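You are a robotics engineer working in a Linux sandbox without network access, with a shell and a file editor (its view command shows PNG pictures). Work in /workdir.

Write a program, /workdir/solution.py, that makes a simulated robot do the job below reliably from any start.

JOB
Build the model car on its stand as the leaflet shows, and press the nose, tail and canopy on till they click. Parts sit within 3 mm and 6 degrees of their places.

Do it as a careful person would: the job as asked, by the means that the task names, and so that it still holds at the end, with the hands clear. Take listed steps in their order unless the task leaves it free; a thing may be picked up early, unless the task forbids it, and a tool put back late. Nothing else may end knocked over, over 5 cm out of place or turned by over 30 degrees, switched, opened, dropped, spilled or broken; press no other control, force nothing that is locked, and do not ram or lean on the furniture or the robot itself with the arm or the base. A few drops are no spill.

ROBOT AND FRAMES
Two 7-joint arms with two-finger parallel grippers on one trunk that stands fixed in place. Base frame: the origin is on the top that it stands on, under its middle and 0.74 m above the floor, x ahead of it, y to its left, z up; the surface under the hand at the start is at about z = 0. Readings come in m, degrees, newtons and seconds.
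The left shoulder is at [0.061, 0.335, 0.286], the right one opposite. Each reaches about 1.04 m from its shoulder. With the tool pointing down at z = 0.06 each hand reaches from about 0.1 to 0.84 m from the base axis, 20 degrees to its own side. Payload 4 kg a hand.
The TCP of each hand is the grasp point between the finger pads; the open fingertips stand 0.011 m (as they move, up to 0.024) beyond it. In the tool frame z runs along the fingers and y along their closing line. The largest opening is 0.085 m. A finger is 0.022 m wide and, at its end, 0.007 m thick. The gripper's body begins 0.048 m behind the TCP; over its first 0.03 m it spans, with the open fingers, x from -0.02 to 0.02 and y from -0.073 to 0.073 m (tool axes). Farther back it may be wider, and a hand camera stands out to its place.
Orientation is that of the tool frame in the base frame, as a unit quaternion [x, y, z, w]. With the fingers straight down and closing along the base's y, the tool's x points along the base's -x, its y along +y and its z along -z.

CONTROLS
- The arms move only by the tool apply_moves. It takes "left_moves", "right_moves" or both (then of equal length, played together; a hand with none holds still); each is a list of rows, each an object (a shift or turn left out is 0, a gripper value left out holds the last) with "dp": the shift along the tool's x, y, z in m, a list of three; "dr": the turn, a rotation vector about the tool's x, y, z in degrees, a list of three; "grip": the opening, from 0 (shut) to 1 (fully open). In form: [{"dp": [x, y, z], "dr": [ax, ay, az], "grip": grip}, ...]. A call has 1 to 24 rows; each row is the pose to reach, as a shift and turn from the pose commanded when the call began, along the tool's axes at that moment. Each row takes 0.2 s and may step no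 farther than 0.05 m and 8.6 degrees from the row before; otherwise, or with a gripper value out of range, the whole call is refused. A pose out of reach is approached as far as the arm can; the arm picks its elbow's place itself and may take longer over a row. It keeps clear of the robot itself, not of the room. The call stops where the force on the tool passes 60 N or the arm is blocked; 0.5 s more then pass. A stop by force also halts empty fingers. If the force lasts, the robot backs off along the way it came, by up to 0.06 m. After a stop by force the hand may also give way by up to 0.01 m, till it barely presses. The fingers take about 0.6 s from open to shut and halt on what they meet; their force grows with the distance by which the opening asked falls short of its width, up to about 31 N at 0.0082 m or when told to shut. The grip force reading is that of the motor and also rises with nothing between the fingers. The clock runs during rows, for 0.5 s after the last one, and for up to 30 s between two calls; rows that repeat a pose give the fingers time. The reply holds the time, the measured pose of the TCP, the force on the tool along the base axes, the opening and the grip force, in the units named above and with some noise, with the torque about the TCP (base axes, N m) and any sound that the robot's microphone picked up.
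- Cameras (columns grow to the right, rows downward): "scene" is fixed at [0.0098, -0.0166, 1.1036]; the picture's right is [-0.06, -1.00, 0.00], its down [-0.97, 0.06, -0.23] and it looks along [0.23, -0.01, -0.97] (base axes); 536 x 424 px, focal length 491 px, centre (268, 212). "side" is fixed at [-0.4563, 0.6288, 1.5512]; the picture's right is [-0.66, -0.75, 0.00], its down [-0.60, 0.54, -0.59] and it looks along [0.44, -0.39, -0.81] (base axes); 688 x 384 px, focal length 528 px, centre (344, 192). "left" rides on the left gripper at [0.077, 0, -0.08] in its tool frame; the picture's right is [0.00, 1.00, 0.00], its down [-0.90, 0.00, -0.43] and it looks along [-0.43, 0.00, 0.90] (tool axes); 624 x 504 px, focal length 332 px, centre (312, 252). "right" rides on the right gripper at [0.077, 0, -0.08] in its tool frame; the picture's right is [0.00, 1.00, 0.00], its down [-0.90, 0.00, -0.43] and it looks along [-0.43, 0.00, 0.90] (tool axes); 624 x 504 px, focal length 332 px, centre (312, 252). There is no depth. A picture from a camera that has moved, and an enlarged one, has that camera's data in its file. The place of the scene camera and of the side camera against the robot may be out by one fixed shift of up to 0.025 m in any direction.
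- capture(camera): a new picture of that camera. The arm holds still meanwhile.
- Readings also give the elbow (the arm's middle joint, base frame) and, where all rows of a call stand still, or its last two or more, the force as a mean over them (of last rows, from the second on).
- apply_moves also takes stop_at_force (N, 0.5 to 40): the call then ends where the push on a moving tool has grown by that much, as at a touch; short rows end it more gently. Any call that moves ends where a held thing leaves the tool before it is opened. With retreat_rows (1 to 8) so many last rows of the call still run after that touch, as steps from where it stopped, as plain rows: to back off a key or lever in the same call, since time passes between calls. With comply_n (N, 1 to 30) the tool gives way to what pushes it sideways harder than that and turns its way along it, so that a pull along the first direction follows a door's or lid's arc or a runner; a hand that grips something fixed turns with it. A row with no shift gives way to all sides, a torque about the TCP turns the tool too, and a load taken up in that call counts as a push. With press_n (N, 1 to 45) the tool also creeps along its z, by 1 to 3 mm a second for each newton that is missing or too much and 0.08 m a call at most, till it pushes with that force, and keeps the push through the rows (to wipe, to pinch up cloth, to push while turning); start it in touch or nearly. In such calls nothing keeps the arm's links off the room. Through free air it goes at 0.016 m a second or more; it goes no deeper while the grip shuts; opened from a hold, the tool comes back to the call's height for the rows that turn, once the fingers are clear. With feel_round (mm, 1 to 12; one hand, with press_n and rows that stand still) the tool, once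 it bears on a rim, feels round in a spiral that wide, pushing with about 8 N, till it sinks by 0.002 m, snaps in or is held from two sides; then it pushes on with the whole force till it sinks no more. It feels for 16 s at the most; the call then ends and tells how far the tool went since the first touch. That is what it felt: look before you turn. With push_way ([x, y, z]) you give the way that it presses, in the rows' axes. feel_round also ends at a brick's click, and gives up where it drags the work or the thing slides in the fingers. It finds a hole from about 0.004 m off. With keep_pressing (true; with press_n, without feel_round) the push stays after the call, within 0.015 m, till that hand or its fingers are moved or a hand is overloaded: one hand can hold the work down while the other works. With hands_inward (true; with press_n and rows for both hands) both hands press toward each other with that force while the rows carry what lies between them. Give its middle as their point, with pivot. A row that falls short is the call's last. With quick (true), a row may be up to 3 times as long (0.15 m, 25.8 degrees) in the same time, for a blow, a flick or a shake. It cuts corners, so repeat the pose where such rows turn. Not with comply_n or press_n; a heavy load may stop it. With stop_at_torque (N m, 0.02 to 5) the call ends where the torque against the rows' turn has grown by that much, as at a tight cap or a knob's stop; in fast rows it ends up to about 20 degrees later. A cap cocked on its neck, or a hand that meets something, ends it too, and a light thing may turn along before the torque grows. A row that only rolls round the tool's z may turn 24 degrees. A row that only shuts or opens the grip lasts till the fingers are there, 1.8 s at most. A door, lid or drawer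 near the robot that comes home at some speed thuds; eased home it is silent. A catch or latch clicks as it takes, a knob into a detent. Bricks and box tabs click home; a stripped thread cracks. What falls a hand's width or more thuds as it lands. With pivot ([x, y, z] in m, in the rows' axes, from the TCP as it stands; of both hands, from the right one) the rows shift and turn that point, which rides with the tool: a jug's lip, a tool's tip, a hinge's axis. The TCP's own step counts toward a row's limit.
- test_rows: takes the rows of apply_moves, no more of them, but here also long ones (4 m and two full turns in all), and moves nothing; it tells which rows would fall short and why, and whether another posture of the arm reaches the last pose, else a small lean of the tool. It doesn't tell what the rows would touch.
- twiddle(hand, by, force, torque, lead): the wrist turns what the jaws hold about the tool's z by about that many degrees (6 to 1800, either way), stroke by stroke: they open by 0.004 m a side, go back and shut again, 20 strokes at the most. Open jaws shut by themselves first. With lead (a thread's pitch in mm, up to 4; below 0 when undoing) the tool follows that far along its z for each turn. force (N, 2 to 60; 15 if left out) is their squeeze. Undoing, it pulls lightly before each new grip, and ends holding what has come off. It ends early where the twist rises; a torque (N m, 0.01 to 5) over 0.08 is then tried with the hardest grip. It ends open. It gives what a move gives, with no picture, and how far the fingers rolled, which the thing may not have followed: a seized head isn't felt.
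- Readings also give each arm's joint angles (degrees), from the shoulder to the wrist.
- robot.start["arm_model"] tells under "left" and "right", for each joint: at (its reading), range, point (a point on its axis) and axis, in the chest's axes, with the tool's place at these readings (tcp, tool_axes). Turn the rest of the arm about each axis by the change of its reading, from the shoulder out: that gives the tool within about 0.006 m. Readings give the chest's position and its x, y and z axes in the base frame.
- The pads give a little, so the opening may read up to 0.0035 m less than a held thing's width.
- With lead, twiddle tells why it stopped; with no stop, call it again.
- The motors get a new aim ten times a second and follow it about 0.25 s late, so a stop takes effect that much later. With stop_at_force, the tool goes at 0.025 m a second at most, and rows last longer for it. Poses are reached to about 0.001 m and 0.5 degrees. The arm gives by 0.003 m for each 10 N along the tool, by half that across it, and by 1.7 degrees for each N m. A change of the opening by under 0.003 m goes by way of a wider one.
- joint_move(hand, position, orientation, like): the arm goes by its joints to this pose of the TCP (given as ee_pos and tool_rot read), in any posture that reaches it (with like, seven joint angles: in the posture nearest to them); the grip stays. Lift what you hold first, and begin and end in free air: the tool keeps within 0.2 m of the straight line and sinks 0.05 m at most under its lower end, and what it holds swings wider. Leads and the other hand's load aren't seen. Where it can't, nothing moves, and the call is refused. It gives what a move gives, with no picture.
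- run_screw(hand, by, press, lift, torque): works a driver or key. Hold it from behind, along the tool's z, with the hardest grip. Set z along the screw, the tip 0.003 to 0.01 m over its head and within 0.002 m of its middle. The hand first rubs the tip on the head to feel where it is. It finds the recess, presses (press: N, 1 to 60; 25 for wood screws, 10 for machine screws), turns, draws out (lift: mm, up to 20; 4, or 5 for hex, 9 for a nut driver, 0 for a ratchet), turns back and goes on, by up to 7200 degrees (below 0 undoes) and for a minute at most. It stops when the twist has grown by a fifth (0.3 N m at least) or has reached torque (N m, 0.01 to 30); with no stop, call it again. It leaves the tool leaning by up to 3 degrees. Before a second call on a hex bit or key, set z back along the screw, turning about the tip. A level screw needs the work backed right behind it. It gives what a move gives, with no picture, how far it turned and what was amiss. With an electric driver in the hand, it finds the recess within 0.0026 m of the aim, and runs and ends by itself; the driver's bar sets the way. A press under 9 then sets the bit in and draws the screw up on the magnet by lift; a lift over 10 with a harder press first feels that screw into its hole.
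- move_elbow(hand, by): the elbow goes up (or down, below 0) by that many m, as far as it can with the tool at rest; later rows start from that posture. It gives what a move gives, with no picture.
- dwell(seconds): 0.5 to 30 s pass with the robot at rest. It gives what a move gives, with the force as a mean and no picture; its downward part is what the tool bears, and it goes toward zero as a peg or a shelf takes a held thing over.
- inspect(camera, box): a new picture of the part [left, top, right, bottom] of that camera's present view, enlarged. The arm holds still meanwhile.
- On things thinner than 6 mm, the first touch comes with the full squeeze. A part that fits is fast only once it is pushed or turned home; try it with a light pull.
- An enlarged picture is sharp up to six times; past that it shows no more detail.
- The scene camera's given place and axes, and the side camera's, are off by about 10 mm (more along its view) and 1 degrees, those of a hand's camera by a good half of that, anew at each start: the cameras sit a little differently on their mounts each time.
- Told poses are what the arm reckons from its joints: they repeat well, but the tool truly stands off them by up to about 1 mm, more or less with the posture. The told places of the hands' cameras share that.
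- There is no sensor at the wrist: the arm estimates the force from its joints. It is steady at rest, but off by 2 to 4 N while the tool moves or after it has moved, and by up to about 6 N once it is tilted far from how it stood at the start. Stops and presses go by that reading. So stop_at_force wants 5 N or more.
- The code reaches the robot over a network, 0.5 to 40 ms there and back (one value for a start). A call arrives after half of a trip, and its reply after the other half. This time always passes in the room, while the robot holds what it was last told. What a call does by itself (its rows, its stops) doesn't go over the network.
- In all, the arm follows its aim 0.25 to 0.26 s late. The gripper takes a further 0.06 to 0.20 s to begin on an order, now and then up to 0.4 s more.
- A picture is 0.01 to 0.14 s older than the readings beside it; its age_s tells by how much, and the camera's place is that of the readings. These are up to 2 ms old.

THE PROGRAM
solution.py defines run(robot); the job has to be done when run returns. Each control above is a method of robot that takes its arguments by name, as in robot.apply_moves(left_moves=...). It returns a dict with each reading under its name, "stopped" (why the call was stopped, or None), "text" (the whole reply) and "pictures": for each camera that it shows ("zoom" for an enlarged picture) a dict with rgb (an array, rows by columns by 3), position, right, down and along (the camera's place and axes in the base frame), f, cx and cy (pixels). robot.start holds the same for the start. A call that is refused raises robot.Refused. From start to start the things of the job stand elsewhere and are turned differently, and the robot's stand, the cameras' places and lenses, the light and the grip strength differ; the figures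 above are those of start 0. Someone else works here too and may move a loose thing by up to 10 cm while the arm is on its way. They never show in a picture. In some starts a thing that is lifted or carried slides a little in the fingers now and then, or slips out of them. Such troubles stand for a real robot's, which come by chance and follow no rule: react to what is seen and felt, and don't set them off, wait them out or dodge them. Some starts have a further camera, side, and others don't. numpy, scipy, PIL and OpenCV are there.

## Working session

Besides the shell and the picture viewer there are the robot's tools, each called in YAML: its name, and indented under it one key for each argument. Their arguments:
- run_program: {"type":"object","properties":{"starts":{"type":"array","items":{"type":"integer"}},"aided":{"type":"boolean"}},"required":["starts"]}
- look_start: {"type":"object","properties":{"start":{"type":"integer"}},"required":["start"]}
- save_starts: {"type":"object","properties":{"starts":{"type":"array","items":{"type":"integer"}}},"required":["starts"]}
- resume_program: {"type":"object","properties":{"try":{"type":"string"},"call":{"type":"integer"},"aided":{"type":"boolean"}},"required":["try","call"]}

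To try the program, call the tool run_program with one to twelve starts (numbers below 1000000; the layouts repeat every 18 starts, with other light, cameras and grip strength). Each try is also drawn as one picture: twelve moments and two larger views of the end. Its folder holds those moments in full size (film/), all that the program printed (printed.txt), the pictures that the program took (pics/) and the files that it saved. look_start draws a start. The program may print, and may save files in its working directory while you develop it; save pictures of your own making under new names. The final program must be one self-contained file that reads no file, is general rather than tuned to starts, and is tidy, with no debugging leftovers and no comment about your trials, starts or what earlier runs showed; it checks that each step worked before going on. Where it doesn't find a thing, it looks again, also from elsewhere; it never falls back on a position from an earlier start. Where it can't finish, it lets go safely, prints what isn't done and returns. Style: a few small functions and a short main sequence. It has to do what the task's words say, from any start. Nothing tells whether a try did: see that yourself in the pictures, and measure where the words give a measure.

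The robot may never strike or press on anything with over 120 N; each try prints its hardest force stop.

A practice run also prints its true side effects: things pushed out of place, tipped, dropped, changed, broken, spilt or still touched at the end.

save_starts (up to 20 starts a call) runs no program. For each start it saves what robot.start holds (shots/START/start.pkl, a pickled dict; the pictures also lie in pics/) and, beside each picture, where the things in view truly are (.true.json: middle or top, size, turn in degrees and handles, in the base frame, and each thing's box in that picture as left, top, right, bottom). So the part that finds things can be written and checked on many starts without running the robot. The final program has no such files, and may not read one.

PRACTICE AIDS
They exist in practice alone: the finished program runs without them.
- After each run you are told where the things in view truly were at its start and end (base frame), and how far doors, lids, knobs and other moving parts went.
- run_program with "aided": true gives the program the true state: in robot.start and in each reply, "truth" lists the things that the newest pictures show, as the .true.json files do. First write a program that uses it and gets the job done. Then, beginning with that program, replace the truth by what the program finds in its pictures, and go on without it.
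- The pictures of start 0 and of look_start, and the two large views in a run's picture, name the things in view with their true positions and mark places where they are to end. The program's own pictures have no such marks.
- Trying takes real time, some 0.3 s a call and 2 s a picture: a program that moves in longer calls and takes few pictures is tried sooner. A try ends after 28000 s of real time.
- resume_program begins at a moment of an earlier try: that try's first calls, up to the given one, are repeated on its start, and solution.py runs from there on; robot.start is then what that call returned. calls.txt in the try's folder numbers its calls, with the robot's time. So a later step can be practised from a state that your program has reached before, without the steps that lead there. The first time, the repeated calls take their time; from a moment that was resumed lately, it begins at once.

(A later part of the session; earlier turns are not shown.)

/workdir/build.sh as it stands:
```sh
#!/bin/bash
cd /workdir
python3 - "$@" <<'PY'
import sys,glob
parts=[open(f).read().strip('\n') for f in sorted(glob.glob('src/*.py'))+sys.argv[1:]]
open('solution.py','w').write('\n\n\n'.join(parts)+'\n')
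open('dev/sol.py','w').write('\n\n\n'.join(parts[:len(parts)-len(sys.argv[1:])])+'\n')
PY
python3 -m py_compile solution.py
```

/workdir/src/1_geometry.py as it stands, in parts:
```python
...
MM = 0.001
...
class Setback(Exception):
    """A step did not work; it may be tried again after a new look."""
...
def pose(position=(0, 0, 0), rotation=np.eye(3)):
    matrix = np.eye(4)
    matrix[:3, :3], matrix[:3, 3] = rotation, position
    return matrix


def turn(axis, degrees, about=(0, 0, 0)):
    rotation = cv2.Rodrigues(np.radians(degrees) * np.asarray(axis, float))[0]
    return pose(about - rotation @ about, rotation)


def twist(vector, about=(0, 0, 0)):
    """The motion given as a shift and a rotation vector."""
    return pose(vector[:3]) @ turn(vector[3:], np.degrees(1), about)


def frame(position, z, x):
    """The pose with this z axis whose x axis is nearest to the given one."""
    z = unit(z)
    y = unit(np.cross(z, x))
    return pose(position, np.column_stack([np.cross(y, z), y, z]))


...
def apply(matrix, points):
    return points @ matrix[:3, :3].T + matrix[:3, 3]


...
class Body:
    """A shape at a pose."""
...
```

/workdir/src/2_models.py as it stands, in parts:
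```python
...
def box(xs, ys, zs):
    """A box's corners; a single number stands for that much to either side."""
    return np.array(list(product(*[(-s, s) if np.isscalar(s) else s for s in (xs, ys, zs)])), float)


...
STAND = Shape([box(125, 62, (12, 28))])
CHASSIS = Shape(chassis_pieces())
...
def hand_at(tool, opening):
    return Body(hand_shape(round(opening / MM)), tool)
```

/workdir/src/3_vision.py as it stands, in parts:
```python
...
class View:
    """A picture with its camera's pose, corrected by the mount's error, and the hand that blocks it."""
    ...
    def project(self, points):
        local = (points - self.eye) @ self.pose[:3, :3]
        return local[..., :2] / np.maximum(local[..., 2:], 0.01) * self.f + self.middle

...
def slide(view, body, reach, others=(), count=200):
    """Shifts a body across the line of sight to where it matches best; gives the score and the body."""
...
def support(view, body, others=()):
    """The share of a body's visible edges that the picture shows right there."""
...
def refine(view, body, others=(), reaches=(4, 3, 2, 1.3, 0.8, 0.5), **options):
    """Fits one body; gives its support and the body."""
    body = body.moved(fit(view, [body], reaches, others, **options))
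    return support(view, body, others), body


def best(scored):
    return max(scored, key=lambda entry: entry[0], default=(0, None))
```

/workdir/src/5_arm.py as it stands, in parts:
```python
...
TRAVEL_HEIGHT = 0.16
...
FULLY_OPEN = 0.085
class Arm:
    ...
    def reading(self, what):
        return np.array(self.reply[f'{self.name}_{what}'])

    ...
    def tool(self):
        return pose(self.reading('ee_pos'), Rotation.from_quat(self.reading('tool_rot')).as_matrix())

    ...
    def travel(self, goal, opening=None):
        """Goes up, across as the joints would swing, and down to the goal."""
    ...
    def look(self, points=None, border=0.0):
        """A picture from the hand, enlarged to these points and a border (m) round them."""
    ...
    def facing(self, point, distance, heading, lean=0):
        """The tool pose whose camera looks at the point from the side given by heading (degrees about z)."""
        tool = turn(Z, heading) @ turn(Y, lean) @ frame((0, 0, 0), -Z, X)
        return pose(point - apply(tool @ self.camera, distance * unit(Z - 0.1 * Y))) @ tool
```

```bash
cd /workdir && cat src/1_geometry.py src/2_models.py
```

```text
"""Builds the model car on its stand, in the order of the leaflet.

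Each part has a small solid model whose edges are fitted to the hand cameras' pictures: to find
it, to see how it sits in the fingers, and to check it on the car. Poses are 4 x 4 matrices in m.
The car's frame lies on the table under the stand's middle, x to the car's front and z up.
"""
from dataclasses import dataclass, replace
from functools import cache, cached_property
from itertools import product

import cv2
import numpy as np
from numpy.linalg import inv, norm
from scipy.optimize import least_squares
from scipy.spatial import ConvexHull
from scipy.spatial.transform import Rotation

MM = 0.001
X, Y, Z = np.eye(3)
SIDES = (1, -1)


class Setback(Exception):
    """A step did not work; it may be tried again after a new look."""


# ---------------------------------------------------------------- geometry

def pose(position=(0, 0, 0), rotation=np.eye(3)):
    matrix = np.eye(4)
    matrix[:3, :3], matrix[:3, 3] = rotation, position
    return matrix


def turn(axis, degrees, about=(0, 0, 0)):
    rotation = cv2.Rodrigues(np.radians(degrees) * np.asarray(axis, float))[0]
    return pose(about - rotation @ about, rotation)


def twist(vector, about=(0, 0, 0)):
    """The motion given as a shift and a rotation vector."""
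    return pose(vector[:3]) @ turn(vector[3:], np.degrees(1), about)


def frame(position, z, x):
    """The pose with this z axis whose x axis is nearest to the given one."""
    z = unit(z)
    y = unit(np.cross(z, x))
    return pose(position, np.column_stack([np.cross(y, z), y, z]))


def unit(vectors):
    return vectors / (norm(vectors, axis=-1, keepdims=True) + 1e-12)


def apply(matrix, points):
    return points @ matrix[:3, :3].T + matrix[:3, 3]


def rotation_vector(matrix):
    return Rotation.from_matrix(matrix[..., :3, :3]).as_rotvec(degrees=True)


def between(start, end, share):
    step = inv(start) @ end
    return start @ pose(step[:3, 3] * share) @ turn(rotation_vector(step), share)


class Shape:
    """A union of convex pieces, each given by its corners in mm."""

    def __init__(self, pieces, crease=24):
        self.hulls = [ConvexHull(np.asarray(piece) * MM) for piece in pieces]
        self.corners = np.vstack([hull.points[hull.vertices] for hull in self.hulls])
        self.centre = (self.corners.min(0) + self.corners.max(0)) / 2
        self.radius = norm(self.corners - self.centre, axis=1).max()
        planes = [np.unique(hull.equations.round(6), axis=0) for hull in self.hulls]
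        self.planes = np.vstack(planes).astype(np.float32)
        self.firsts = np.cumsum([0] + [len(p) for p in planes[:-1]])
        edges = [(hull.points[np.delete(hull.simplices[face], k)], hull.equations[[face, other], :3])
                 for hull in self.hulls for (face, k), other in np.ndenumerate(hull.neighbors) if other > face]
        ends, normals = map(np.array, zip(*edges))
        flatness = (normals[:, 0] * normals[:, 1]).sum(1)
        bent = flatness < 0.99995
        self.ends, self.normals = ends[bent], normals[bent]
        self.sharp = flatness[bent] < np.cos(np.radians(crease))

    def heights(self, points):
        return points.astype(np.float32) @ self.planes[:, :3].T + self.planes[:, 3]

    def distance(self, points):
        """Roughly how far the points lie outside (below 0: inside)."""
        return np.maximum.reduceat(self.heights(points), self.firsts, 1).min(1)

    def hides(self, points, eye, grow=-0.03 * MM):
        """Which points' lines of sight to the eye pass through the shape."""
        near, far = self.heights(points) - np.float32(grow), self.heights(eye) - np.float32(grow)
        crossing, entering = near / (near - far + np.float32(1e-12)), near > far
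        enter = np.maximum.reduceat(np.where(entering, crossing, 0), self.firsts, 1)
        leave = np.minimum.reduceat(np.where(entering, 1, crossing), self.firsts, 1)
        return (enter < leave).any(1)

    def outline(self, eye, count):
        """Points and directions along the contours and creases that the eye sees."""
        facing = np.einsum('efk,ek->ef', self.normals, eye - self.ends[:, 0]) > 0
        shown = np.flatnonzero((facing[:, 0] != facing[:, 1]) | (facing[:, 0] & self.sharp))
        spans = self.ends[shown, 1] - self.ends[shown, 0]
        reached = np.cumsum(norm(spans, axis=1))
        marks = (np.arange(count) + 0.5) * reached[-1] / count
        edge = np.searchsorted(reached, marks)
        ways = unit(spans[edge])
        points = self.ends[shown[edge], 1] - ways * (reached[edge] - marks)[:, None]
        keep = ~self.hides(points, eye)
        return points[keep], ways[keep]

    @cached_property
    def cloud(self):
        """Points all over the surface, a few mm apart."""
        points = [self.corners]
        for triangle in np.vstack([hull.points[hull.simplices] for hull in self.hulls]):
            steps = int(np.ptp(triangle, axis=0).max() / (1.5 * MM)) + 1
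            a, b = np.triu_indices(steps + 1)
            points.append(np.column_stack([a, b - a, steps - b]) @ triangle / steps)
        points = np.vstack(points)
        return points[np.unique(np.rint(points / (2.5 * MM)), axis=0, return_index=True)[1]]

    @cached_property
    def rests(self):
        """The directions in the shape that can point up while it lies still."""
        faces = ConvexHull(self.corners).equations
        weight = np.average([hull.points.mean(0) for hull in self.hulls], 0, [hull.volume for hull in self.hulls])
        found = []
        for up in -faces[np.argsort(-faces[:, :3] @ weight - faces[:, 3]), :3]:
            leaned = unit(up + 0.03 * np.array(list(product((0, 1, -1), repeat=3))))
            heights = ((weight - self.corners) @ leaned.T).max(0)
            if heights[0] < heights.min() + 0.03 * MM and all(up @ other < 0.97 for other in found):
                found.append(up)
        return found


@dataclass(eq=False)
class Body:
    """A shape at a pose."""
    shape: Shape
    pose: np.ndarray

    @property
    def centre(self):
        return apply(self.pose, self.shape.centre)

    @property
    def corners(self):
        return apply(self.pose, self.shape.corners)

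    @property
    def cloud(self):
        return apply(self.pose, self.shape.cloud)

    def moved(self, motion):
        return replace(self, pose=motion @ self.pose)

    def distance(self, points):
        return self.shape.distance(apply(inv(self.pose), points))

    def hides(self, points, eye, grow):
        rays = unit(points - eye)
        hidden = norm(np.cross(rays, self.centre - eye), axis=1) < self.shape.radius + grow
        if hidden.any():
            back = inv(self.pose)
            hidden[hidden] = self.shape.hides(apply(back, points[hidden]), apply(back, eye), grow)
        return hidden
# ---------------------------------------------------------------- the kit and the hand, in mm

def box(xs, ys, zs):
    """A box's corners; a single number stands for that much to either side."""
    return np.array(list(product(*[(-s, s) if np.isscalar(s) else s for s in (xs, ys, zs)])), float)


def block(x, y, half_x, half_y, bottom, top, bevel=1.6):
    """A box with bevelled upper edges."""
    return np.vstack([box(half_x, half_y, (bottom, top - bevel)),
                      box(half_x - bevel, half_y - bevel, (top,))]) + (x, y, 0)


def both_sides(points):
    return np.vstack([points, np.multiply(points, (1, -1, 1))])


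def lathe(profile, facets=24):
    """A round piece about the y axis, from pairs of y and radius."""
    angles = np.arange(facets) * 2 * np.pi / facets
    return np.array([(r * np.cos(a), y, r * np.sin(a)) for y, r in profile for a in angles])


def rod(start, end, radius):
    ring = Rotation.align_vectors([np.subtract(end, start)], [Y])[0].apply(lathe([(0, radius)], 8))
    return np.vstack([ring + start, ring + end])


def flank(x, side, top):
    """One side of the bodywork's cross-section."""
    return [(x, side - 2, 0), (x, side, 6), (x, side, top - 5.8), (x, side - 0.9, top - 3),
            (x, side - 3.4, top - 0.7), (x, side - 7, top)]


def shell(sections):
    """The nose or tail from its cross-sections, and its wheel arch."""
    xs, sides, _ = zip(*sections)
    rim = [(22 + 19.5 * np.cos(a), 6.5 + 19.5 * np.sin(a), 0.15) for a in np.linspace(0, np.pi, 13)]
    arch = [(x, np.interp(x, xs, sides) + out, z) for x, z, out in rim + [(2.5, 0, -1.85), (41.5, 0, -1.85)]]
    return [both_sides([point for section in sections for point in flank(*section)]), both_sides(arch)]


def chassis_pieces():
    pieces = [box(100, 31, (34, 40)), block(36.1, 0, 3, 8, 50, 56.7), block(-36.1, 0, 3, 4, 50, 56.7)]
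    prong = [(9, 40), (9, 54), (5.85, 54), (3.35, 51.4), (3.35, 40)]
    for s in SIDES:
        half = [box(50, (31, 44), (34, 40)), box((43.75, 49.3), 29, (40, 67.4)), block(94.1, 0, 4, 13, 40, 53),
                box((31.1, 41), 20, (40, 50)), box((26.1, 27.6), 21.5, (40, 44)), box(26.1, (20, 21.5), (40, 44))]
        for t in SIDES:
            half.append(block(30, 37.5 * t, 6, 2.5, 40, 50))
            half += [np.array([(72 + u * x, t * y, z) for x, z in prong for y in (23, 31)]) for u in SIDES]
        pieces += [piece * (s, s, 1) for piece in half]
    return pieces


class Part(Shape):
    """A kind of loose part, upright and facing along x.

    A hold is (point between the pads, closing line, width, how far the fingertips pass that point).
    """

    def __init__(self, name, colour, pieces, holds, crease=24, reversible=False):
        super().__init__(pieces, crease)
        self.name, self.colour, self.holds, self.reversible = name, colour, holds, reversible


BOARD = Shape([box(400, (-110, 190), (0, 12))])
STAND = Shape([box(125, 62, (12, 28))])
CHASSIS = Shape(chassis_pieces())
WHEELS = Part('wheel set', 'dark',
              [lathe([(34 * s, 16), (35.5 * s, 17.5), (44 * s, 17.5), (45.5 * s, 16)], 32) for s in SIDES]
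              + [lathe([(-34, 3), (34, 3)], 16), lathe([(-16, 5), (-15, 6), (15, 6), (16, 5)], 16)],
              [((0, 0, 0), X, 12, 5)], reversible=True)
BATTERY = Part('battery block', 'blue', [np.vstack([box(24, 18, (1.3, 10)), box(22.7, 16.7, (0,))])],
               [((0, 0, 6), Y, 36, 3), ((0, 0, 6), X, 48, 3)], reversible=True)
FLOOR = Part('cabin floor', 'beige',
             [np.vstack([box(43.1, 27.1, (1.3, 8)), box(41.8, 25.8, (0,))]), block(32, 0, 3, 12, 8, 15.4)]
             + [block(-12, 11.5 * s, 6, 4, 8, 14.4) for s in SIDES],
             [((0, 0, 5), Y, 54, 3.5)])
SEAT = Part('seat', 'tan',
            [block(0, 0, 14, 9, 0, 9.5, 1.5),
             both_sides([(-13.9, 9, 8.5), (-5.8, 9, 8.5), (-18, 9, 24), (-11.5, 9, 24), (-19, 5, 30), (-14, 5, 30)])],
            [((-13, 0, 19), (0.94, 0, 0.34), 7, 6), ((-5, 0, 10), Y, 18, 7)])
DASHBOARD = Part('dashboard', 'dark',
                 [block(0, 0, 7, 24, 0, 15, 2),
                  lathe([(-0.7, 6.6), (0, 7), (0.7, 6.6)], 12)[:, [1, 0, 2]] + (-10.8, 11.6, 13)],
                 [((-2, 0, 8), Y, 48, 5), ((0, -10, 8), X, 14, 5)])
PANEL = Part('side panel', 'orange',
             [[point for x in (-49.5, 49.5) for point in flank(x, 8, 35) + [(x, -8, 0), (x, -8, 35)]],
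              box(6, (7, 8.4), (23.5, 25.4))],
             [((0, 0, 27), Y, 16, 5)], crease=50)
NOSE = Part('nose', 'orange', shell([(0, 46, 35), (22, 46, 33.7), (40, 45, 29.6), (52, 41.5, 24), (58, 35, 17.2)]),
            [((29, 0, 16), X, 58, 2)], crease=50)
TAIL = Part('tail', 'orange',
            [piece * (-1, 1, 1) for piece in shell([(0, 46, 35), (40, 46, 35), (54, 43, 34), (58, 38, 31)])]
            + [block(-43, 22 * s, 5, 2, 34.8, 41.4, 1.2) for s in SIDES],
            [((-29, 0, 27), X, 58, 4)], crease=50)
CANOPY = Part('canopy', 'orange',
              [np.vstack([box(49.4, 29.4, (1.4, 9.5)), box(47.9, 27.9, (0,))]), block(-9, 0, 23, 24.5, 27.4, 30, 2.5)]
              + [rod((x, 28.4 * s, 9.4), (top, 23.5 * s, 27.5), 1.2)
                 for x, top in ((48.5, 13), (-48.5, -31)) for s in SIDES],
              [((-3, 0, 8), Y, 59, 3)], crease=50)
WING = Part('rear wing', 'dark',
            [np.vstack([box(12, 42, (13.5, 16.5)), box(10.6, 42, (18,))])]
            + [box(8.5, (17.2 * s, 26.8 * s), (0, 13.5)) for s in SIDES],
            [((0, 0, 15), X, 24, 6)], reversible=True)


@dataclass(eq=False)
class Step:
    """A part's place in the car's frame (mm), and the point on it to press till it clicks, if it must."""
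    part: Part
    position: tuple
    yaw: float = 0
    press_at: tuple = None

    @property
    def place(self):
        return pose(np.multiply(self.position, MM)) @ turn(Z, self.yaw)


LEAFLET = [Step(WHEELS, (72, 0, 46.5)), Step(WHEELS, (-72, 0, 46.5)),
           Step(BATTERY, (0, 0, 40)),
           Step(FLOOR, (0, 0, 50)),
           Step(SEAT, (-12, 11.5, 58)), Step(SEAT, (-12, -11.5, 58)), Step(DASHBOARD, (32, 0, 58)),
           Step(PANEL, (0, 38, 40)), Step(PANEL, (0, -38, 40), yaw=180),
           Step(TAIL, (-50, 0, 40), press_at=(-35, 0, 35)), Step(NOSE, (50, 0, 40), press_at=(33, 0, 32)),
           Step(CANOPY, (0, 0, 67.4), press_at=(-3, 0, 30)),
           Step(WING, (-93, 0, 75))]


def fingertip(opening):
    """How far the fingertips stand beyond the TCP (m): they swing forward as they shut."""
    return np.sqrt(0.0568 ** 2 - (opening / 2 - 0.0054) ** 2) - 0.032


@cache
def hand_shape(opening):
    """The gripper and its camera in the tool's frame, at an opening in whole mm."""
    tip, pad = fingertip(opening * MM) / MM, opening / 2
    finger = [box(11, (pad, pad + 7.5), (tip - 38, tip)), box(8, (pad + 7, pad + 13), (tip - 42, tip - 6.5)),
              np.vstack([box(15, (pad, pad + 28), (tip - 38,)), box(20, (pad, 62 + pad / 4), (tip - 80, tip - 104)),
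                         box(20, (pad, pad + 32), (tip - 48,))])]
    return Shape([piece * (1, s, 1) for piece in finger for s in SIDES]
                 + [box(20, 42, (-100, -48)), box((-53, 40), 40, (-200, -84)), box((40, 98), 16, (-125, -82)),
                    box((40, 80), 45, (-162, -140))])


def hand_at(tool, opening):
    return Body(hand_shape(round(opening / MM)), tool)
```

```bash
cd /workdir && cat src/3_vision.py src/5_arm.py dev/t_stand.py
```

```text
# ---------------------------------------------------------------- fitting models to pictures

class View:
    """A picture with its camera's pose, corrected by the mount's error, and the hand that blocks it."""

    def __init__(self, picture, mount=np.eye(4), blockers=()):
        axes = np.column_stack([picture[name] for name in ('right', 'down', 'along')])
        self.told = pose(picture['position'], Rotation.from_matrix(axes).as_matrix())
        self.pose = self.told @ mount
        self.rgb, self.f, self.blockers = np.asarray(picture['rgb']), picture['f'], list(blockers)
        self.middle = np.array([picture['cx'], picture['cy']]) - 0.5
        self.size = np.array(self.rgb.shape[1::-1])
        self.levels = {}

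    @property
    def eye(self):
        return self.pose[:3, 3]

    def project(self, points):
        local = (points - self.eye) @ self.pose[:3, :3]
        return local[..., :2] / np.maximum(local[..., 2:], 0.01) * self.f + self.middle

    def on_level(self, pixels, height):
        """Where the pixels' rays meet a level plane."""
        rays = (pixels - self.middle) / self.f @ self.pose[:3, :2].T + self.pose[:3, 2]
        return self.eye + rays * (height - self.eye[2]) / np.minimum(rays[..., 2:], -0.01)

    def scale(self, point):
        """Pixels per metre at that point."""
        return self.f / max((point - self.eye) @ self.pose[:3, 2], 0.03)

    def mask(self, bodies):
        canvas = np.zeros(self.rgb.shape[:2], np.uint8)
        for body in bodies:
            for hull in body.shape.hulls:
                points = apply(body.pose, hull.points)
                if ((points - self.eye) @ self.pose[:3, 2]).max() > 0.04:
                    cv2.fillConvexPoly(canvas, cv2.convexHull(np.rint(self.project(points)).astype(np.int32)), 1)
        return canvas > 0

    def gradients(self, blur):
        """The colour gradients to the right and downward, in units of the picture's grain."""
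        level = max(0, round(2 * np.log2(blur)))
        if level not in self.levels:
            smooth = cv2.GaussianBlur(np.sqrt(self.rgb.astype(np.float32) + 10), (0, 0), 2 ** (level / 2))
            slopes = [cv2.Sobel(smooth, -1, *order) * 2 ** (level / 2) / 8 for order in ((1, 0), (0, 1))]
            grain = max(np.median(norm(slopes[0][::7, ::7], axis=2)), 0.02)
            self.levels[level] = [slope / np.float32(grain) for slope in slopes]
        return self.levels[level]

    def edges(self, bodies, others=(), count=400):
        """The bodies' visible edge points: in space, in the picture, and their normals in the picture."""
        found = []
        for body in bodies:
            points, ways = body.shape.outline(apply(inv(body.pose), self.eye), count)
            points, ways = apply(body.pose, points), ways @ body.pose[:3, :3].T
            pixels = self.project(points)
            keep = ((pixels > 3) & (pixels < self.size - 4)).all(1)
            for blocker in [*self.blockers, *others, *bodies]:
                if blocker is not body:
                    grow = 1.2 * MM if blocker in self.blockers else -0.1 * MM
                    keep[keep] = ~blocker.hides(points[keep], self.eye, grow)
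            normals = unit(self.project(points + ways * MM) - pixels)[:, ::-1] * (1, -1)
            found.append(np.hstack([points, pixels, normals])[keep])
        return np.hsplit(np.vstack(found), (3, 5))

    def nearest_edges(self, pixels, normals, reach):
        """Along each normal, the offset (pixels) and the strength of the likeliest edge within reach."""
        step = max(reach / 8, 0.6)
        offsets = np.arange(-9, 10) * step
        slope = 0
        for aside in (-2.5, 0, 2.5):
            at = (pixels + aside * normals[:, ::-1] * (1, -1))[:, None] + offsets[:, None] * normals[:, None]
            for image, share in zip(self.gradients(reach / 7), normals.T):
                slope = slope + cv2.remap(image, at.astype(np.float32), None, cv2.INTER_LINEAR) * share[:, None, None]
        slope = norm(slope, axis=2) / 3
        before, here, after = slope[:, :-2], slope[:, 1:-1], slope[:, 2:]
        places = offsets[1:-1] + step * np.clip((before - after) / np.minimum(before - 2 * here + after, -1e-6), -1, 1) / 2
        strengths = np.where((here > before) & (here >= after), here, 0)
        best = np.arange(len(pixels)), (np.sqrt(strengths) * np.exp(-1.4 * (places / reach) ** 2)).argmax(1)
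        return places[best], strengths[best]

    def best_shift(self, pixels, normals, reach, step):
        """The shift in the picture that lays the edge points best on edges of their direction, and its score."""
        if ('field', round(step)) not in self.levels:
            right, down = self.gradients(0.8 * step)
            field = np.dstack([(right ** 2 - down ** 2).sum(2), 2 * (right * down).sum(2)])
            self.levels['field', round(step)] = field / (norm(field, axis=2, keepdims=True) + 25)
        span = np.arange(-round(reach / step), round(reach / step) + 1) * step
        shifts = np.stack(np.meshgrid(span, span), -1).reshape(-1, 2).astype(np.float32)
        field = cv2.remap(self.levels['field', round(step)], shifts[:, None] + pixels.astype(np.float32), None,
                          cv2.INTER_NEAREST)
        u, v = normals.astype(np.float32).T
        scores = np.maximum(field[..., 0] * (u * u - v * v) + field[..., 1] * (2 * u * v), 0).mean(1)
        return shifts[scores.argmax()], scores.max()


def slide(view, body, reach, others=(), count=200):
    """Shifts a body across the line of sight to where it matches best; gives the score and the body."""
    _, pixels, normals = view.edges([body], others, count)
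    if len(pixels) < 10:
        return 0, body
    scale = view.scale(body.centre)
    shift, score = view.best_shift(pixels, normals, reach * scale, max(1.3 * MM * scale, 1))
    return score, body.moved(pose(view.pose[:3, :2] @ shift / scale))


def fit(view, bodies, reaches, others=(), slack=(0.01, 0.3), count=400):
    """The common motion that lays the bodies' edges on the picture's.

    The edges are sought within each of the reaches (mm) in turn; slack is the shift (m) and
    turn (rad) by which the bodies' poses may be expected to be wrong.
    """
    centre = np.mean([body.centre for body in bodies], axis=0)
    scale, total, stiffness = view.scale(centre), np.zeros(6), np.repeat(slack, 3) ** -2.0
    motion = np.eye(4)
    for reach in np.maximum(np.multiply(reaches, MM * scale), 2):
        points, pixels, normals = view.edges([body.moved(motion) for body in bodies], others, count)
        if len(points) < 10:
            break
        offsets, strengths = view.nearest_edges(pixels, normals, reach)
        inward = -((pixels - view.middle) * normals).sum(1, keepdims=True) / view.f
        pull = np.hstack([normals, inward]) @ view.pose[:3, :3].T * view.f / ((points - view.eye) @ view.pose[:3, 2:3])
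        jacobian = np.hstack([pull, np.cross(points - apply(motion, centre), pull)])
        trust, step = np.clip((strengths - 1.5) / 3, 0, 1) / reach ** 2, np.zeros(6)
        for tolerance in (0.6, 0.4, 0.25):
            weighted = jacobian.T * trust / (1 + ((offsets - jacobian @ step) / (tolerance * reach)) ** 2) ** 2
            step = np.linalg.solve(weighted @ jacobian + np.diag(stiffness), weighted @ offsets - stiffness * total)
        total += step
        motion = twist(step, apply(motion, centre)) @ motion
    return motion


def support(view, body, others=()):
    """The share of a body's visible edges that the picture shows right there."""
    _, pixels, normals = view.edges([body], others, 600)
    if len(pixels) < 30:
        return 0
    tolerance = max(0.2 * MM * view.scale(body.centre), 0.8)
    offsets, strengths = view.nearest_edges(pixels, normals, 2.5 * tolerance)
    return np.mean((np.abs(offsets) < tolerance) * np.clip(strengths - 1.2, 0, 1))


def refine(view, body, others=(), reaches=(4, 3, 2, 1.3, 0.8, 0.5), **options):
    """Fits one body; gives its support and the body."""
    body = body.moved(fit(view, [body], reaches, others, **options))
    return support(view, body, others), body


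def best(scored):
    return max(scored, key=lambda entry: entry[0], default=(0, None))
# ---------------------------------------------------------------- the arms

TRAVEL_HEIGHT = 0.16
WRIST = 0.31
FULLY_OPEN = 0.085


class Arm:
    """One arm with its gripper and camera. Its readings are a little off, so it has its own idea of the car's pose."""

    def __init__(self, robot, name):
        self.robot, self.name, self.reply = robot, name, robot.start
        self.side = 1 if name == 'left' else -1
        model, chest = robot.start['arm_model'][name], robot.start['chest position']
        self.zero, self.limits = np.radians(model['at']), np.array(model['range'])
        self.pivots, self.axes = np.add(model['point'], chest), unit(np.array(model['axis']))
        self.zero_tool = frame(np.add(model['tcp'], chest), np.array(model['tool_axes'][2]), model['tool_axes'][0])
        self.aim = self.tool
        self.camera = inv(self.tool) @ View(robot.start['pictures'][name]).told
        self.mount, self.car = np.eye(4), None

    def reading(self, what):
        return np.array(self.reply[f'{self.name}_{what}'])

    @property
    def tool(self):
        return pose(self.reading('ee_pos'), Rotation.from_quat(self.reading('tool_rot')).as_matrix())

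    @property
    def opening(self):
        return float(self.reading('width'))

    def forward(self, angles):
        """For rows of joint angles (rad): the tool's poses, and the joints' places and axes."""
        chain, places, axes = np.tile(np.eye(4), (len(angles), 1, 1)), [], []
        for pivot, axis, change in zip(self.pivots, self.axes, (angles - self.zero).T):
            places.append(chain[:, :3, :3] @ pivot + chain[:, :3, 3])
            axes.append(chain[:, :3, :3] @ axis)
            link = np.tile(np.eye(4), (len(angles), 1, 1))
            link[:, :3, :3] = Rotation.from_rotvec(np.outer(change, axis)).as_matrix()
            link[:, :3, 3] = pivot - link[:, :3, :3] @ pivot
            chain = chain @ link
        return chain @ self.zero_tool, np.stack(places, 1), np.stack(axes, 1)

    def postures(self, tools):
        """Elbow-up joint angles for tool poses, and the degrees left to the nearest limit (below 0: out of reach)."""
        tools = np.reshape(tools, (-1, 4, 4))
        wrists = tools[:, :3, 3] - WRIST * tools[:, :3, 2]
        angles = np.tile(np.radians([0, 25, 0, 90, 0, 60, 0]), (len(tools), 1))
        angles[:, 0] = np.arctan2(*(wrists - self.pivots[0]).T[1::-1]) * self.axes[0, 2]
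        for round_ in range(16):
            reached, places, axes = self.forward(angles)
            wrist = reached[:, :3, 3] - WRIST * reached[:, :3, 2]
            turns = np.radians(rotation_vector(tools @ inv(reached)))
            if round_ == 0:
                angles[:, 6] = (turns * axes[:, 6]).sum(1)
                continue
            error = np.hstack([wrists - wrist, 0.3 * turns])
            effect = np.concatenate([np.cross(axes, wrist[:, None] - places), 0.3 * axes], 2)
            effect[:, 2] = 0
            step = (effect @ np.linalg.solve(effect.swapaxes(1, 2) @ effect + 1e-4 * np.eye(6), error[..., None]))[..., 0]
            angles += step / np.maximum(1, 2 * np.abs(step).max(1, keepdims=True))
        angles = (np.degrees(angles) + 180) % 360 - 180
        spare = np.minimum(angles - self.limits[:, 0], self.limits[:, 1] - angles).min(1)
        return angles, np.where(norm(error, axis=1) < 0.002, spare, -90)

    def call(self, control, **arguments):
        """Runs one of the robot's controls; gives why it stopped early, if it did."""
        try:
            self.reply = control(**arguments)
        except self.robot.Refused as refusal:
            raise Setback(f'the {self.name} arm refused: {refusal}') from refusal
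        return self.reply['stopped']

    def follow(self, path, opening=None, **options):
        """Moves through the poses, a row each; gives why it stopped early, if it did."""
        grip = {} if opening is None else {'grip': float(np.clip(opening / FULLY_OPEN, 0, 1))}
        for first in range(0, len(path), 24):
            steps = inv(self.aim) @ np.array(path[first:first + 24])
            rows = [{'dp': step[:3, 3].tolist(), 'dr': rotation_vector(step).tolist(), **grip} for step in steps]
            stopped = self.call(self.robot.apply_moves, **{f'{self.name}_moves': rows}, **options)
            self.aim = self.aim @ steps[-1]
            if 'out of reach' in self.reply['text']:
                stopped = stopped or 'out of reach'
            if stopped:
                self.aim = self.tool
                return stopped
        return None

    def glide(self, waypoints, opening=None, pace=1.0):
        """Moves through free air along the waypoints, easing in and out, and comes to rest."""
        poses = np.array([self.aim, *waypoints])
        steps = inv(poses[:-1]) @ poses[1:]
        rows = np.maximum(norm(steps[:, :3, 3], axis=1) / 0.045, norm(rotation_vector(steps), axis=1) / 8) / pace
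        marks = np.concatenate([[0], np.cumsum(rows + 1e-6)])
        speeds = np.array([0.4] + [1] * int(marks[-1] + 0.95) + [0.5, 0.15, 0])
        places = np.interp(np.cumsum(speeds) / speeds.sum() * marks[-1], marks, np.arange(len(marks)))
        legs = np.minimum(places.astype(int), len(steps) - 1)
        stopped = self.follow([between(poses[k], poses[k + 1], at - k) for k, at in zip(legs, places)], opening)
        if stopped:
            raise Setback(stopped)

    def travel(self, goal, opening=None):
        """Goes up, across as the joints would swing, and down to the goal."""
        start, end = (pose(Z * max(TRAVEL_HEIGHT - tool[2, 3], 0)) @ tool for tool in (self.aim, goal))
        first, last = self.postures([start, end])[0]
        if np.abs(first - self.reading('joint angles')).max() > 100:
            self.glide([start])
            self.swing(end, last)
            return self.glide([goal], opening)
        across = self.forward(np.radians(np.linspace(first, last, 12)))[0]
        across[:, 2, 3] = np.linspace(start[2, 3], end[2, 3], 12)
        across[:, 0, 3] = np.minimum(across[:, 0, 3], max(start[0, 3], end[0, 3], 0.35))
        return self.glide([start, *across[1:-1], end, goal], opening)

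    def swing(self, goal, angles):
        """Changes the arm's posture on the way to the goal."""
        stopped = self.call(self.robot.joint_move, hand=self.name, position=goal[:3, 3].tolist(), like=angles.tolist(),
                            orientation=Rotation.from_matrix(goal[:3, :3]).as_quat().tolist())
        self.aim = self.tool if stopped else goal
        if stopped:
            raise Setback(stopped)

    def look(self, points=None, border=0.0):
        """A picture from the hand, enlarged to these points and a border (m) round them."""
        hand = [hand_at(self.tool, self.opening)]
        if points is None:
            return View(self.robot.capture(camera=self.name)['pictures'][self.name], self.mount, hand)
        whole = View(self.robot.start['pictures'][self.name])
        whole.pose = self.tool @ self.camera @ self.mount
        pixels = np.clip(whole.project(points), 0, whole.size)
        needed = np.ptp(pixels, axis=0) + 2 * border * whole.scale(points.mean(0))
        size = whole.size * np.clip((needed / whole.size).max(), 1 / 6, 0.98)
        corner = np.clip((pixels.min(0) + pixels.max(0) - size) / 2, 0, whole.size - size)
        reply = self.robot.inspect(camera=self.name, box=[round(value) for value in (*corner, *(corner + size))])
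        return View(reply['pictures']['zoom'], self.mount, hand)

    def facing(self, point, distance, heading, lean=0):
        """The tool pose whose camera looks at the point from the side given by heading (degrees about z)."""
        tool = turn(Z, heading) @ turn(Y, lean) @ frame((0, 0, 0), -Z, X)
        return pose(point - apply(tool @ self.camera, distance * unit(Z - 0.1 * Y))) @ tool
from sol import *
import pickle,json,time
def find_stand(view):
    xs,ys=np.meshgrid(np.arange(0.0,0.7,0.004),np.arange(-0.6,0.6,0.004))
    ground=np.dstack([xs,ys,np.full_like(xs,0.034)])
    plan=cv2.remap(np.log(view.rgb.astype(np.float32).mean(2)+10),view.project(ground).astype(np.float32),None,cv2.INTER_LINEAR,borderMode=cv2.BORDER_REPLICATE)
    out=[]
    for yaw in range(-180,0,3):
        x,y,_=np.abs(apply(turn(Z,-yaw),ground[:81,:81]-ground[40,40])).transpose(2,0,1)/MM
        pattern=np.select([(x<100)&(y<31)|(x<50)&(y<44),(x<125)&(y<62)],[1,0],0.5).astype(np.float32)
        sc=np.nan_to_num(cv2.matchTemplate(plan,pattern,cv2.TM_CCOEFF_NORMED,mask=((x<140)&(y<77)).astype(np.float32)),posinf=0)
        r,c=np.unravel_index(sc.argmax(),sc.shape); out.append((sc.max(),(ground[r+40,c+40],yaw)))
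    return best(out)
for s in range(18):
    d=pickle.load(open(f'../shots/{s}/start.pkl','rb')); t=time.time()
    print(s,find_stand(View(d['pictures']['scene'])),round(time.time()-t,2))
for p in (WHEELS,BATTERY,FLOOR,SEAT,DASHBOARD,PANEL,NOSE,TAIL,CANOPY,WING): print(p.name,len(p.planes),len(p.cloud),np.round(p.rests,2).tolist()[:9])
```

View /workdir/start0/pics/000_scene.png

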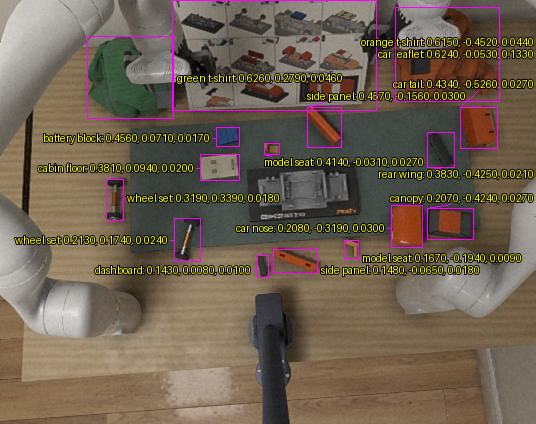

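View /workdir/start0/pics/000_side.png

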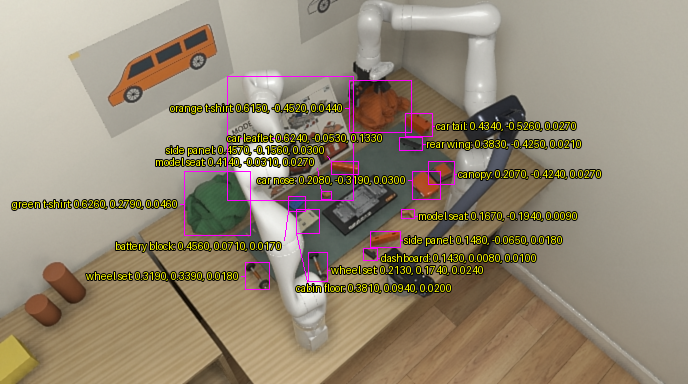

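```bash
cd /workdir && cat dev/base.py dev/mont.py dev/e3.py; ls shots/0 shots/0/pics; cat shots/0/pics/*scene*.true.json | head -60; ls runs/004_start1 runs/004_start1/pics | head -30
```

```text
import numpy as np, cv2, pickle, os, time
from scipy.spatial.transform import Rotation as Rot

def pose(R=None, p=(0,0,0)):
    T=np.eye(4)
    if R is not None: T[:3,:3]=R
    T[:3,3]=p
    return T
def rot(axis,deg): return Rot.from_euler(axis,deg,degrees=True).as_matrix()
inv=np.linalg.inv
DOWN=np.diag([-1.,1,-1])
CAM=pose(np.array([[0,1,0],[-0.903,0,-0.4296],[-0.4296,0,0.903]]).T,(0.077,0,-0.08))
class Bot:
    def __init__(s,robot):
        s.r=robot; s.last=robot.start
        s.cmd={h:s.meas(h) for h in('left','right')}
        s.log=[]
    def meas(s,h): return pose(Rot.from_quat(s.last[h+'_tool_rot']).as_matrix(),s.last[h+'_ee_pos'])
    def move(s,h,T,grip=None,step=0.045,ang=8,**kw):
        while True:
            D=inv(s.cmd[h])@T
            rv=Rot.from_matrix(D[:3,:3]).as_rotvec(degrees=True)
            n=max(1,int(np.ceil(max(np.linalg.norm(D[:3,3])/step,np.linalg.norm(rv)/ang))))
            m=min(n,24)
            rows=[{'dp':(D[:3,3]*i/n).tolist(),'dr':(rv*i/n).tolist()} for i in range(1,m+1)]
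            if grip is not None:
                for r in rows: r['grip']=grip
            s.last=s.r.apply_moves(**{h+'_moves':rows},**kw)
            s.cmd[h]=s.cmd[h]@pose(Rot.from_rotvec(rv*m/n,degrees=True).as_matrix(),D[:3,3]*m/n)
            if s.last['stopped']:
                print('STOP',s.last['stopped']); s.cmd[h]=s.meas(h); return s.last
            if m==n: return s.last
    def jmove(s,h,T,**kw):
        s.last=s.r.joint_move(hand=h,position=T[:3,3].tolist(),orientation=Rot.from_matrix(T[:3,:3]).as_quat().tolist(),**kw)
        s.cmd[h]=T.copy()
        if s.last['stopped']: print('JSTOP',s.last['stopped']); s.cmd[h]=s.meas(h)
        return s.last
    def keep(s,tag,rep,cam):
        pic=rep['pictures'].get('zoom') or rep['pictures'][cam]
        d=dict(pic); d['tag']=tag; d['cam']=cam; d['truth']=rep.get('truth')
        for h in('left','right'): d[h]=s.meas(h)
        d['right']=pic['right']; d['tool']=s.meas(cam) if cam in('left','right') else None
        s.log.append(d); return d
    def cap(s,tag,cam): return s.keep(tag,s.r.capture(camera=cam),cam)
    def zoom(s,tag,cam,box): return s.keep(tag,s.r.inspect(camera=cam,box=[int(b) for b in box]),cam)
    def save(s): pickle.dump(s.log,open('log.pkl','wb'))
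def look_pose(target,dist,az,el):
    """Tool pose whose camera looks at target; az: heading of view, el: degrees from straight down."""
    Rc=rot('z',az)@rot('y',-el)@np.array([[0,1,0],[1,0,0],[0,0,-1.]]).T
    return pose(Rc,np.array(target)-Rc[:,2]*dist)@inv(CAM)
def project(pic,P):
    d=np.atleast_2d(P)-pic['position']; z=d@pic['along']
    return np.stack([d@pic['right']/z*pic['f']+pic['cx'],d@pic['down']/z*pic['f']+pic['cy']],-1)
import sys, cv2, numpy as np
def mont(ims, cols, out, scale=1.0, labels=None):
    ims=[cv2.imread(i) if isinstance(i,str) else i for i in ims]
    ims=[cv2.resize(i,None,fx=scale,fy=scale,interpolation=cv2.INTER_AREA if scale<1 else cv2.INTER_CUBIC) for i in ims]
    h=max(i.shape[0] for i in ims); w=max(i.shape[1] for i in ims)
    rows=-(-len(ims)//cols)
    M=np.zeros((rows*h,cols*w,3),np.uint8)
    for k,i in enumerate(ims):
        i=i.copy()
        if labels: cv2.putText(i,str(labels[k]),(3,14),0,0.5,(0,255,255),1,cv2.LINE_AA)
        M[k//cols*h:k//cols*h+i.shape[0],k%cols*w:k%cols*w+i.shape[1]]=i
    cv2.imwrite(out,M)
if __name__=='__main__':
    mont(sys.argv[4:],int(sys.argv[2]),sys.argv[1],float(sys.argv[3]),[a.split('/')[-1] for a in sys.argv[4:]])
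def clear(T,p):
    pts=np.array([T[:3,3]-T[:3,2]*d for d in (0,0.08,0.16,0.24,0.31)]+[(T@CAM)[:3,3]]+[p[3],p[4]])
    if (pts[:,0]>0.52+0.45*np.minimum(pts[:,2],0.5)-0.09).any(): return False
    for c in ((0.0,0),(0.06,0.33),(0.06,-0.33)):
        if (np.linalg.norm(pts[:6,:2]-c,axis=1)<0.15).any(): return False
    return (np.abs(pts[:,1])<0.68).all()
def run(robot):
    b=Bot(robot); ch=chains(robot)
    PARK={'left':frame((0,0,-1),(1,1,0),(0.25,0.62,0.3)),'right':frame((0,0,-1),(1,-1,0),(0.25,-0.56,0.3))}
    things=[t for t in robot.start['truth'] if 'shirt' not in t['name'] and t['name'] not in('car leaflet','coupe board')]
    go(b,ch,'right',PARK['right'])
    done=set()
    for h in ('left','right'):
        for i,t in enumerate(things):
            c=np.array(t['centre']); big=t['name']=='chassis stand'
            dist=0.25 if big else 0.2
            views=[(0,az,0) for az in (0,90,180,270)]+[(1+k,az,72) for k,az in enumerate((0,90,180,270))]+[(5+k,az,45) for k,az in enumerate((45,135,225,315))]
            todo=[]
            for key,az,el in views:
                key=(i,key,h if big else 0)
                T=look_pose(c,dist,az+t['yaw'],el); q,m,p=ch[h].solve(T)
                if key in done or m[0]<4 or not clear(T,p[0]): continue
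                if (p[0,5,1]<-0.25 if h=='left' else p[0,5,1]>0.3): continue
                todo.append((q[0,6],key,az,el,T))
            for _,key,az,el,T in sorted(todo,key=lambda a:a[0]):
                up=T.copy(); up[2,3]=max(0.19,T[2,3])
                if go(b,ch,h,up) is None: continue
                b.move(h,T); b.last=robot.dwell(seconds=0.5)
                r=np.linalg.norm(t['size'])/2/dist*332+(0 if big else 18)
                d=b.zoom((t['name'],i,az,el),h,(312-r,252-r*0.8,312+r,252+r*0.8)); d['thing']=t; d['truth']=None; d['q']=b.last[h+'_joint angles']
                d['rgb']=cv2.imencode('.png',d['rgb'])[1]
                done.add(key)
                b.move(h,up)
        go(b,ch,h,PARK[h])
    b.save(); print('\n'*40+' '*3000)
shots/0:
pics
start.pkl

shots/0/pics:
000_left.json
000_left.png
000_left.true.json
000_right.json
000_right.png
000_right.true.json
000_scene.json
000_scene.png
000_scene.true.json
000_side.json
000_side.png
000_side.true.json
{"time_s": 0.0, "things": [{"name": "wheel set", "centre": [0.213, 0.174, 0.024], "size": [0.035, 0.091, 0.035], "yaw": 70.0, "tilt": 9, "foot_top_z": [0.0, 0.048], "box": [174, 218, 200, 261]}, {"name": "model seat", "centre": [0.414, -0.031, 0.027], "size": [0.033, 0.018, 0.03], "yaw": -96.0, "tilt": 0, "foot_top_z": [0.012, 0.042], "box": [264, 143, 279, 154]}, {"name": "side panel", "centre": [0.457, -0.156, 0.03], "size": [0.099, 0.016, 0.035], "yaw": -144.0, "tilt": 0, "foot_top_z": [0.012, 0.047], "box": [307, 107, 341, 147]}, {"name": "wheel set", "centre": [0.319, 0.339, 0.018], "size": [0.035, 0.091, 0.035], "yaw": 87.0, "tilt": 0, "foot_top_z": [0.0, 0.035], "box": [106, 179, 123, 220]}, {"name": "model seat", "centre": [0.167, -0.194, 0.009], "size": [0.033, 0.018, 0.03], "yaw": 66.0, "tilt":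 90, "foot_top_z": [0.0, 0.018], "box": [344, 240, 358, 258]}, {"name": "side panel", "centre": [0.148, -0.065, 0.018], "size": [0.099, 0.016, 0.035], "yaw": -115.0, "tilt": 180, "foot_top_z": [0.0, 0.035], "box": [273, 249, 317, 273]}, {"name": "battery block", "centre": [0.456, 0.071, 0.017], "size": [0.048, 0.036, 0.01], "yaw": 100.0, "tilt": 0, "foot_top_z": [0.012, 0.022], "box": [216, 127, 239, 146]}, {"name": "cabin floor", "centre": [0.381, 0.094, 0.02], "size": [0.086, 0.054, 0.015], "yaw": -87.0, "tilt": 0, "foot_top_z": [0.012, 0.027], "box": [200, 154, 239, 180]}, {"name": "dashboard", "centre": [0.143, 0.008, 0.01], "size": [0.018, 0.048, 0.02], "yaw": 99.0, "tilt": 0, "foot_top_z": [0.0, 0.02], "box": [257, 255, 268, 277]}, {"name": "rear wing", "centre": [0.383, -0.425, 0.021], "size": [0.024, 0.084, 0.018], "yaw": 111.0, "tilt": 0, "foot_top_z": [0.012, 0.03], "box": [427, 132, 454, 167]}, {"name": "car nose", "centre": [0.208, -0.319, 0.03], "size": [0.058, 0.092, 0.035], "yaw": 84.0, "tilt": 0, "foot_top_z": [0.012, 0.047], "box": [391, 205, 422, 247]}, {"name": "car tail", "centre": [0.434, -0.526, 0.027], "size": [0.058, 0.092, 0.041], "yaw": 94.0, "tilt": 13, "foot_top_z": [0.0, 0.053], "box": [460, 107, 497, 148]}, {"name": "canopy", "centre": [0.207, -0.424, 0.027], "size": [0.099, 0.059, 0.03], "yaw": -101.0, "tilt": 0, "foot_top_z": [0.012, 0.042], "box": [427, 208, 473, 239]}, {"name": "car leaflet", "centre": [0.624, -0.053, 0.133], "size": [0.42, 0.193, 0.265], "yaw": -92.0, "tilt": 0, "foot_top_z": [0.0, 0.265], "box": [172, 0, 376, 110]}, {"name": "orange t-shirt", "centre": [0.615, -0.452, 0.044], "corners": [[0.525, -0.381, 0.003], [0.55, -0.6, 0.007], [0.7, -0.553, 0.002], [0.678, -0.376, 0.061]], "top_z": 0.144, "own_corners": [[0.521, -0.46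, 0.003], [0.626, -0.433, 0.002], [0.534, -0.581, 0.012], [0.546, -0.392, 0.001]], "lies_open": 0.12, "neck": [0.725, -0.484, 0.004], "box": [395, 7, 499, 101]}, {"name": "green t-shirt", "centre": [0.626, 0.279, 0.046], "corners": [[0.539, 0.194, 0.068], [0.721, 0.177, 0.015], [0.707, 0.374, 0.005], [0.581, 0.396, 0.01]], "top_z": 0.141, "own_corners": [[0.725, 0.237, 0.002], [0.693, 0.255, 0.002], [0.723, 0.319, 0.031], [0.722, 0.305, 0.004]], "lies_open": 0.13, "neck": [0.568, 0.301, 0.079], "box": [87, 36, 173, 118]}]}runs/004_start1:
calls.txt
film
film.png
log.pkl
pics
printed.txt
solution.py

runs/004_start1/pics:
000_left.json
000_left.png
000_right.json
000_right.png
000_scene.json
000_scene.png
000_side.json
000_side.png
007_zoom.json
007_zoom.png
013_zoom.json
013_zoom.png
019_zoom.json
019_zoom.png
025_zoom.json
025_zoom.png
031_zoom.json
031_zoom.png
037_zoom.json
037_zoom.png
```

```bash
cd /workdir && python3 - <<'E'
s=open('src/5_arm.py').read()
i=s.index("    def facing(")
s=s[:i]+'''    def heading(self, point):
        """The direction from the shoulder to the point, in degrees about z."""
        return np.degrees(np.arctan2(*(point - self.pivots[0])[1::-1]))
'''
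s=s.replace('''class Arm:''','''def downward(position, heading):
    """The tool pointing straight down, with its camera on the side given in degrees about z."""
    return pose(position) @ turn(Z, heading) @ turn(X, 180)


class Arm:''')
open('src/5_arm.py','w').write(s)
E
cat > src/4_search.py <<'E'
# ---------------------------------------------------------------- finding the stand and the parts

def colours_at(view, points):
    pixels = view.project(points).astype(np.float32).reshape(len(points), -1, 2)
    return cv2.remap(view.rgb, pixels, None, cv2.INTER_LINEAR, borderMode=cv2.BORDER_REPLICATE).reshape(points.shape)


def find_stand(view):
    """The car's rough pose, or that turned end for end, from the pale chassis on its dark stand; with a score."""
    xs, ys = np.meshgrid(np.arange(0, 0.7, 0.004), np.arange(-0.6, 0.6, 0.004))
    ground = np.dstack([xs, ys, np.full_like(xs, 0.034)])
    plan, matches = np.log(colours_at(view, ground).astype(np.float32).mean(2) + 10), []
    for yaw in range(-180, 0, 3):
        x, y, _ = np.abs(apply(turn(Z, -yaw), ground[:81, :81] - ground[40, 40])).transpose(2, 0, 1) / MM
        pattern = np.select([(x < 100) & (y < 31) | (x < 50) & (y < 44), (x < 125) & (y < 62)], [1, 0], 0.5)
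        scores = cv2.matchTemplate(plan, np.float32(pattern), cv2.TM_CCOEFF_NORMED, mask=np.float32((x < 140) & (y < 77)))
        _, score, _, (column, row) = cv2.minMaxLoc(np.nan_to_num(scores, posinf=0))
        matches.append((score, pose(ground[row + 40, column + 40] * (1, 1, 0)) @ turn(Z, yaw)))
    return best(matches)


def front_first(view, car):
    """Turns the car's frame toward the orange FRONT mark on the stand."""
    mark = np.array(list(product(range(75, 118), range(-60, -51), [28]))) * MM
    return max((car, car @ turn(Z, 180)),
               key=lambda turned: np.percentile(colours_at(view, apply(turned, mark)) @ (1.0, 0, -1), 90))
E
cat > src/6_build.py <<'E'
# ---------------------------------------------------------------- getting ready

def park(arm, car):
    arm.travel(downward((0.35, car[1, 3] + 0.5 * arm.side, 0.25), 0), FULLY_OPEN)


def see_chassis(arm, car):
    """A close picture of the stand, and the chassis in it with its support."""
    view = arm.look(Body(STAND, car).corners, 0.02)
    _, chassis = best(slide(view, Body(CHASSIS, car @ turn(Z, yaw)), 0.025) for yaw in (-3, 0, 3))
    return view, *refine(view, chassis)


def calibrate(arm, car):
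    """Looks at the chassis from several sides, to learn the car's pose and how the camera sits on the hand."""
    arm.travel(downward(car[:3, 3] + 0.25 * Z, 0), FULLY_OPEN)
    view, _, chassis = see_chassis(arm, find_stand(arm.look())[1])
    car, sights = front_first(view, chassis.pose), []
    for heading, aside in ((0, 0.07), (0, -0.07), (-45, 0), (70, 0.05), (130, 0)):
        arm.travel(downward((*car[:2, 3], TRAVEL_HEIGHT), -heading * arm.side) @ pose(Y * aside))
        view, score, chassis = see_chassis(arm, car)
        log('chassis', score, view=view, bodies=[chassis])
        if score > 0.4:
            sights.append((view.told, inv(view.pose) @ chassis.pose))
    if len(sights) < 4:
        raise Setback('the chassis is not to be seen')

    def unpack(values):
        return twist(values[:6]), frame((*values[6:8], 0), Z, car[:3, 0]) @ turn(Z, values[8])

    def misses(values):
        mount, placed = unpack(values)
        return np.ravel([apply(told @ mount @ seen - placed, box(0.05, 0.03, (0.04, 0.06))) for told, seen in sights])

    solved = least_squares(misses, [0] * 6 + [*car[:2, 3], 0])
    arm.mount, arm.car = unpack(solved.x)
    log('calibrated', arm.name, solved.x[:3] / MM, np.degrees(solved.x[3:6]), solved.x[6:], solved.fun.std() / MM)
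E
cat > dev/h_log.py <<'E'
import pickle as _pk, time as _tm, os as _os
np.set_printoptions(precision=3, suppress=True, linewidth=170)
_N=[0]; _T0=_tm.time(); _OUT=open('log.txt','w',buffering=1); _os.makedirs('dbg',exist_ok=True)
def pack(view):
    return dict(told=view.told,pose=view.pose,f=view.f,middle=view.middle,png=cv2.imencode('.png',view.rgb)[1],hands=[(b.pose,getattr(b.shape,'opening',85)) for b in view.blockers])
def log(*a,view=None,bodies=(),others=()):
    tag=''
    if view is not None:
        _N[0]+=1; tag='[%03d]'%_N[0]
        _pk.dump(dict(view=pack(view),bodies=[(getattr(b.shape,'name','chassis' if b.shape is CHASSIS else 'stand'),b.pose) for b in bodies if b is not None],what=a[0]),open('dbg/%03d.pkl'%_N[0],'wb'))
    print('%5.0f'%(_tm.time()-_T0),tag,*[round(float(x),3) if isinstance(x,(float,np.floating)) else x for x in a],file=_OUT)
E
cat > dev/h_survey.py <<'E'
def run(robot):
    arms=[Arm(robot,n) for n in('left','right')]
    car=find_stand(View(robot.start['pictures']['scene']))[1]
    truth={}
    def note(ts):
        for t in ts or []:
            if 'shirt' not in t['name'] and t['name'] not in('car leaflet','coupe board','chassis stand') and not any(t['name']==u['name'] and norm(np.subtract(t['centre'],u['centre']))<0.012 for u in truth.values()): truth[len(truth)]=t
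    note(robot.start['truth'])
    data=[]
    park(arms[1],car)
    for arm in arms:
        calibrate(arm,car); car=arm.car
        log('time',arm.reply['time_s'],arm.reading('joint angles'))
        for dy in (0.13,0.40):
            arm.travel(downward((car[0,3]+0.04,car[1,3]+dy*arm.side,0.34),0))
            r=robot.capture(camera=arm.name); note(r.get('truth'))
            view=View(r['pictures'][arm.name],arm.mount,[hand_at(arm.tool,arm.opening)])
            zs=[]
            for k,t in truth.items():
                if abs(t['centre'][1]-arm.tool[1,3])<0.2:
                    zs.append((t,pack(arm.look(np.array([t['centre']]),norm(t['size'])/2+0.015))))
            data.append(dict(arm=arm.name,car=arm.car,wide=pack(view),zooms=zs))
            log('survey',arm.reply['time_s'],arm.reading('joint angles'),(arm.tool-arm.aim)[:3,3]/MM)
        park(arm,car)
    _pk.dump(dict(views=data,truth=list(truth.values())),open('survey.pkl','wb'))
    robot.capture(camera='scene')
E
./build.sh dev/h_log.py dev/h_survey.py
```

```text
(no output)
```

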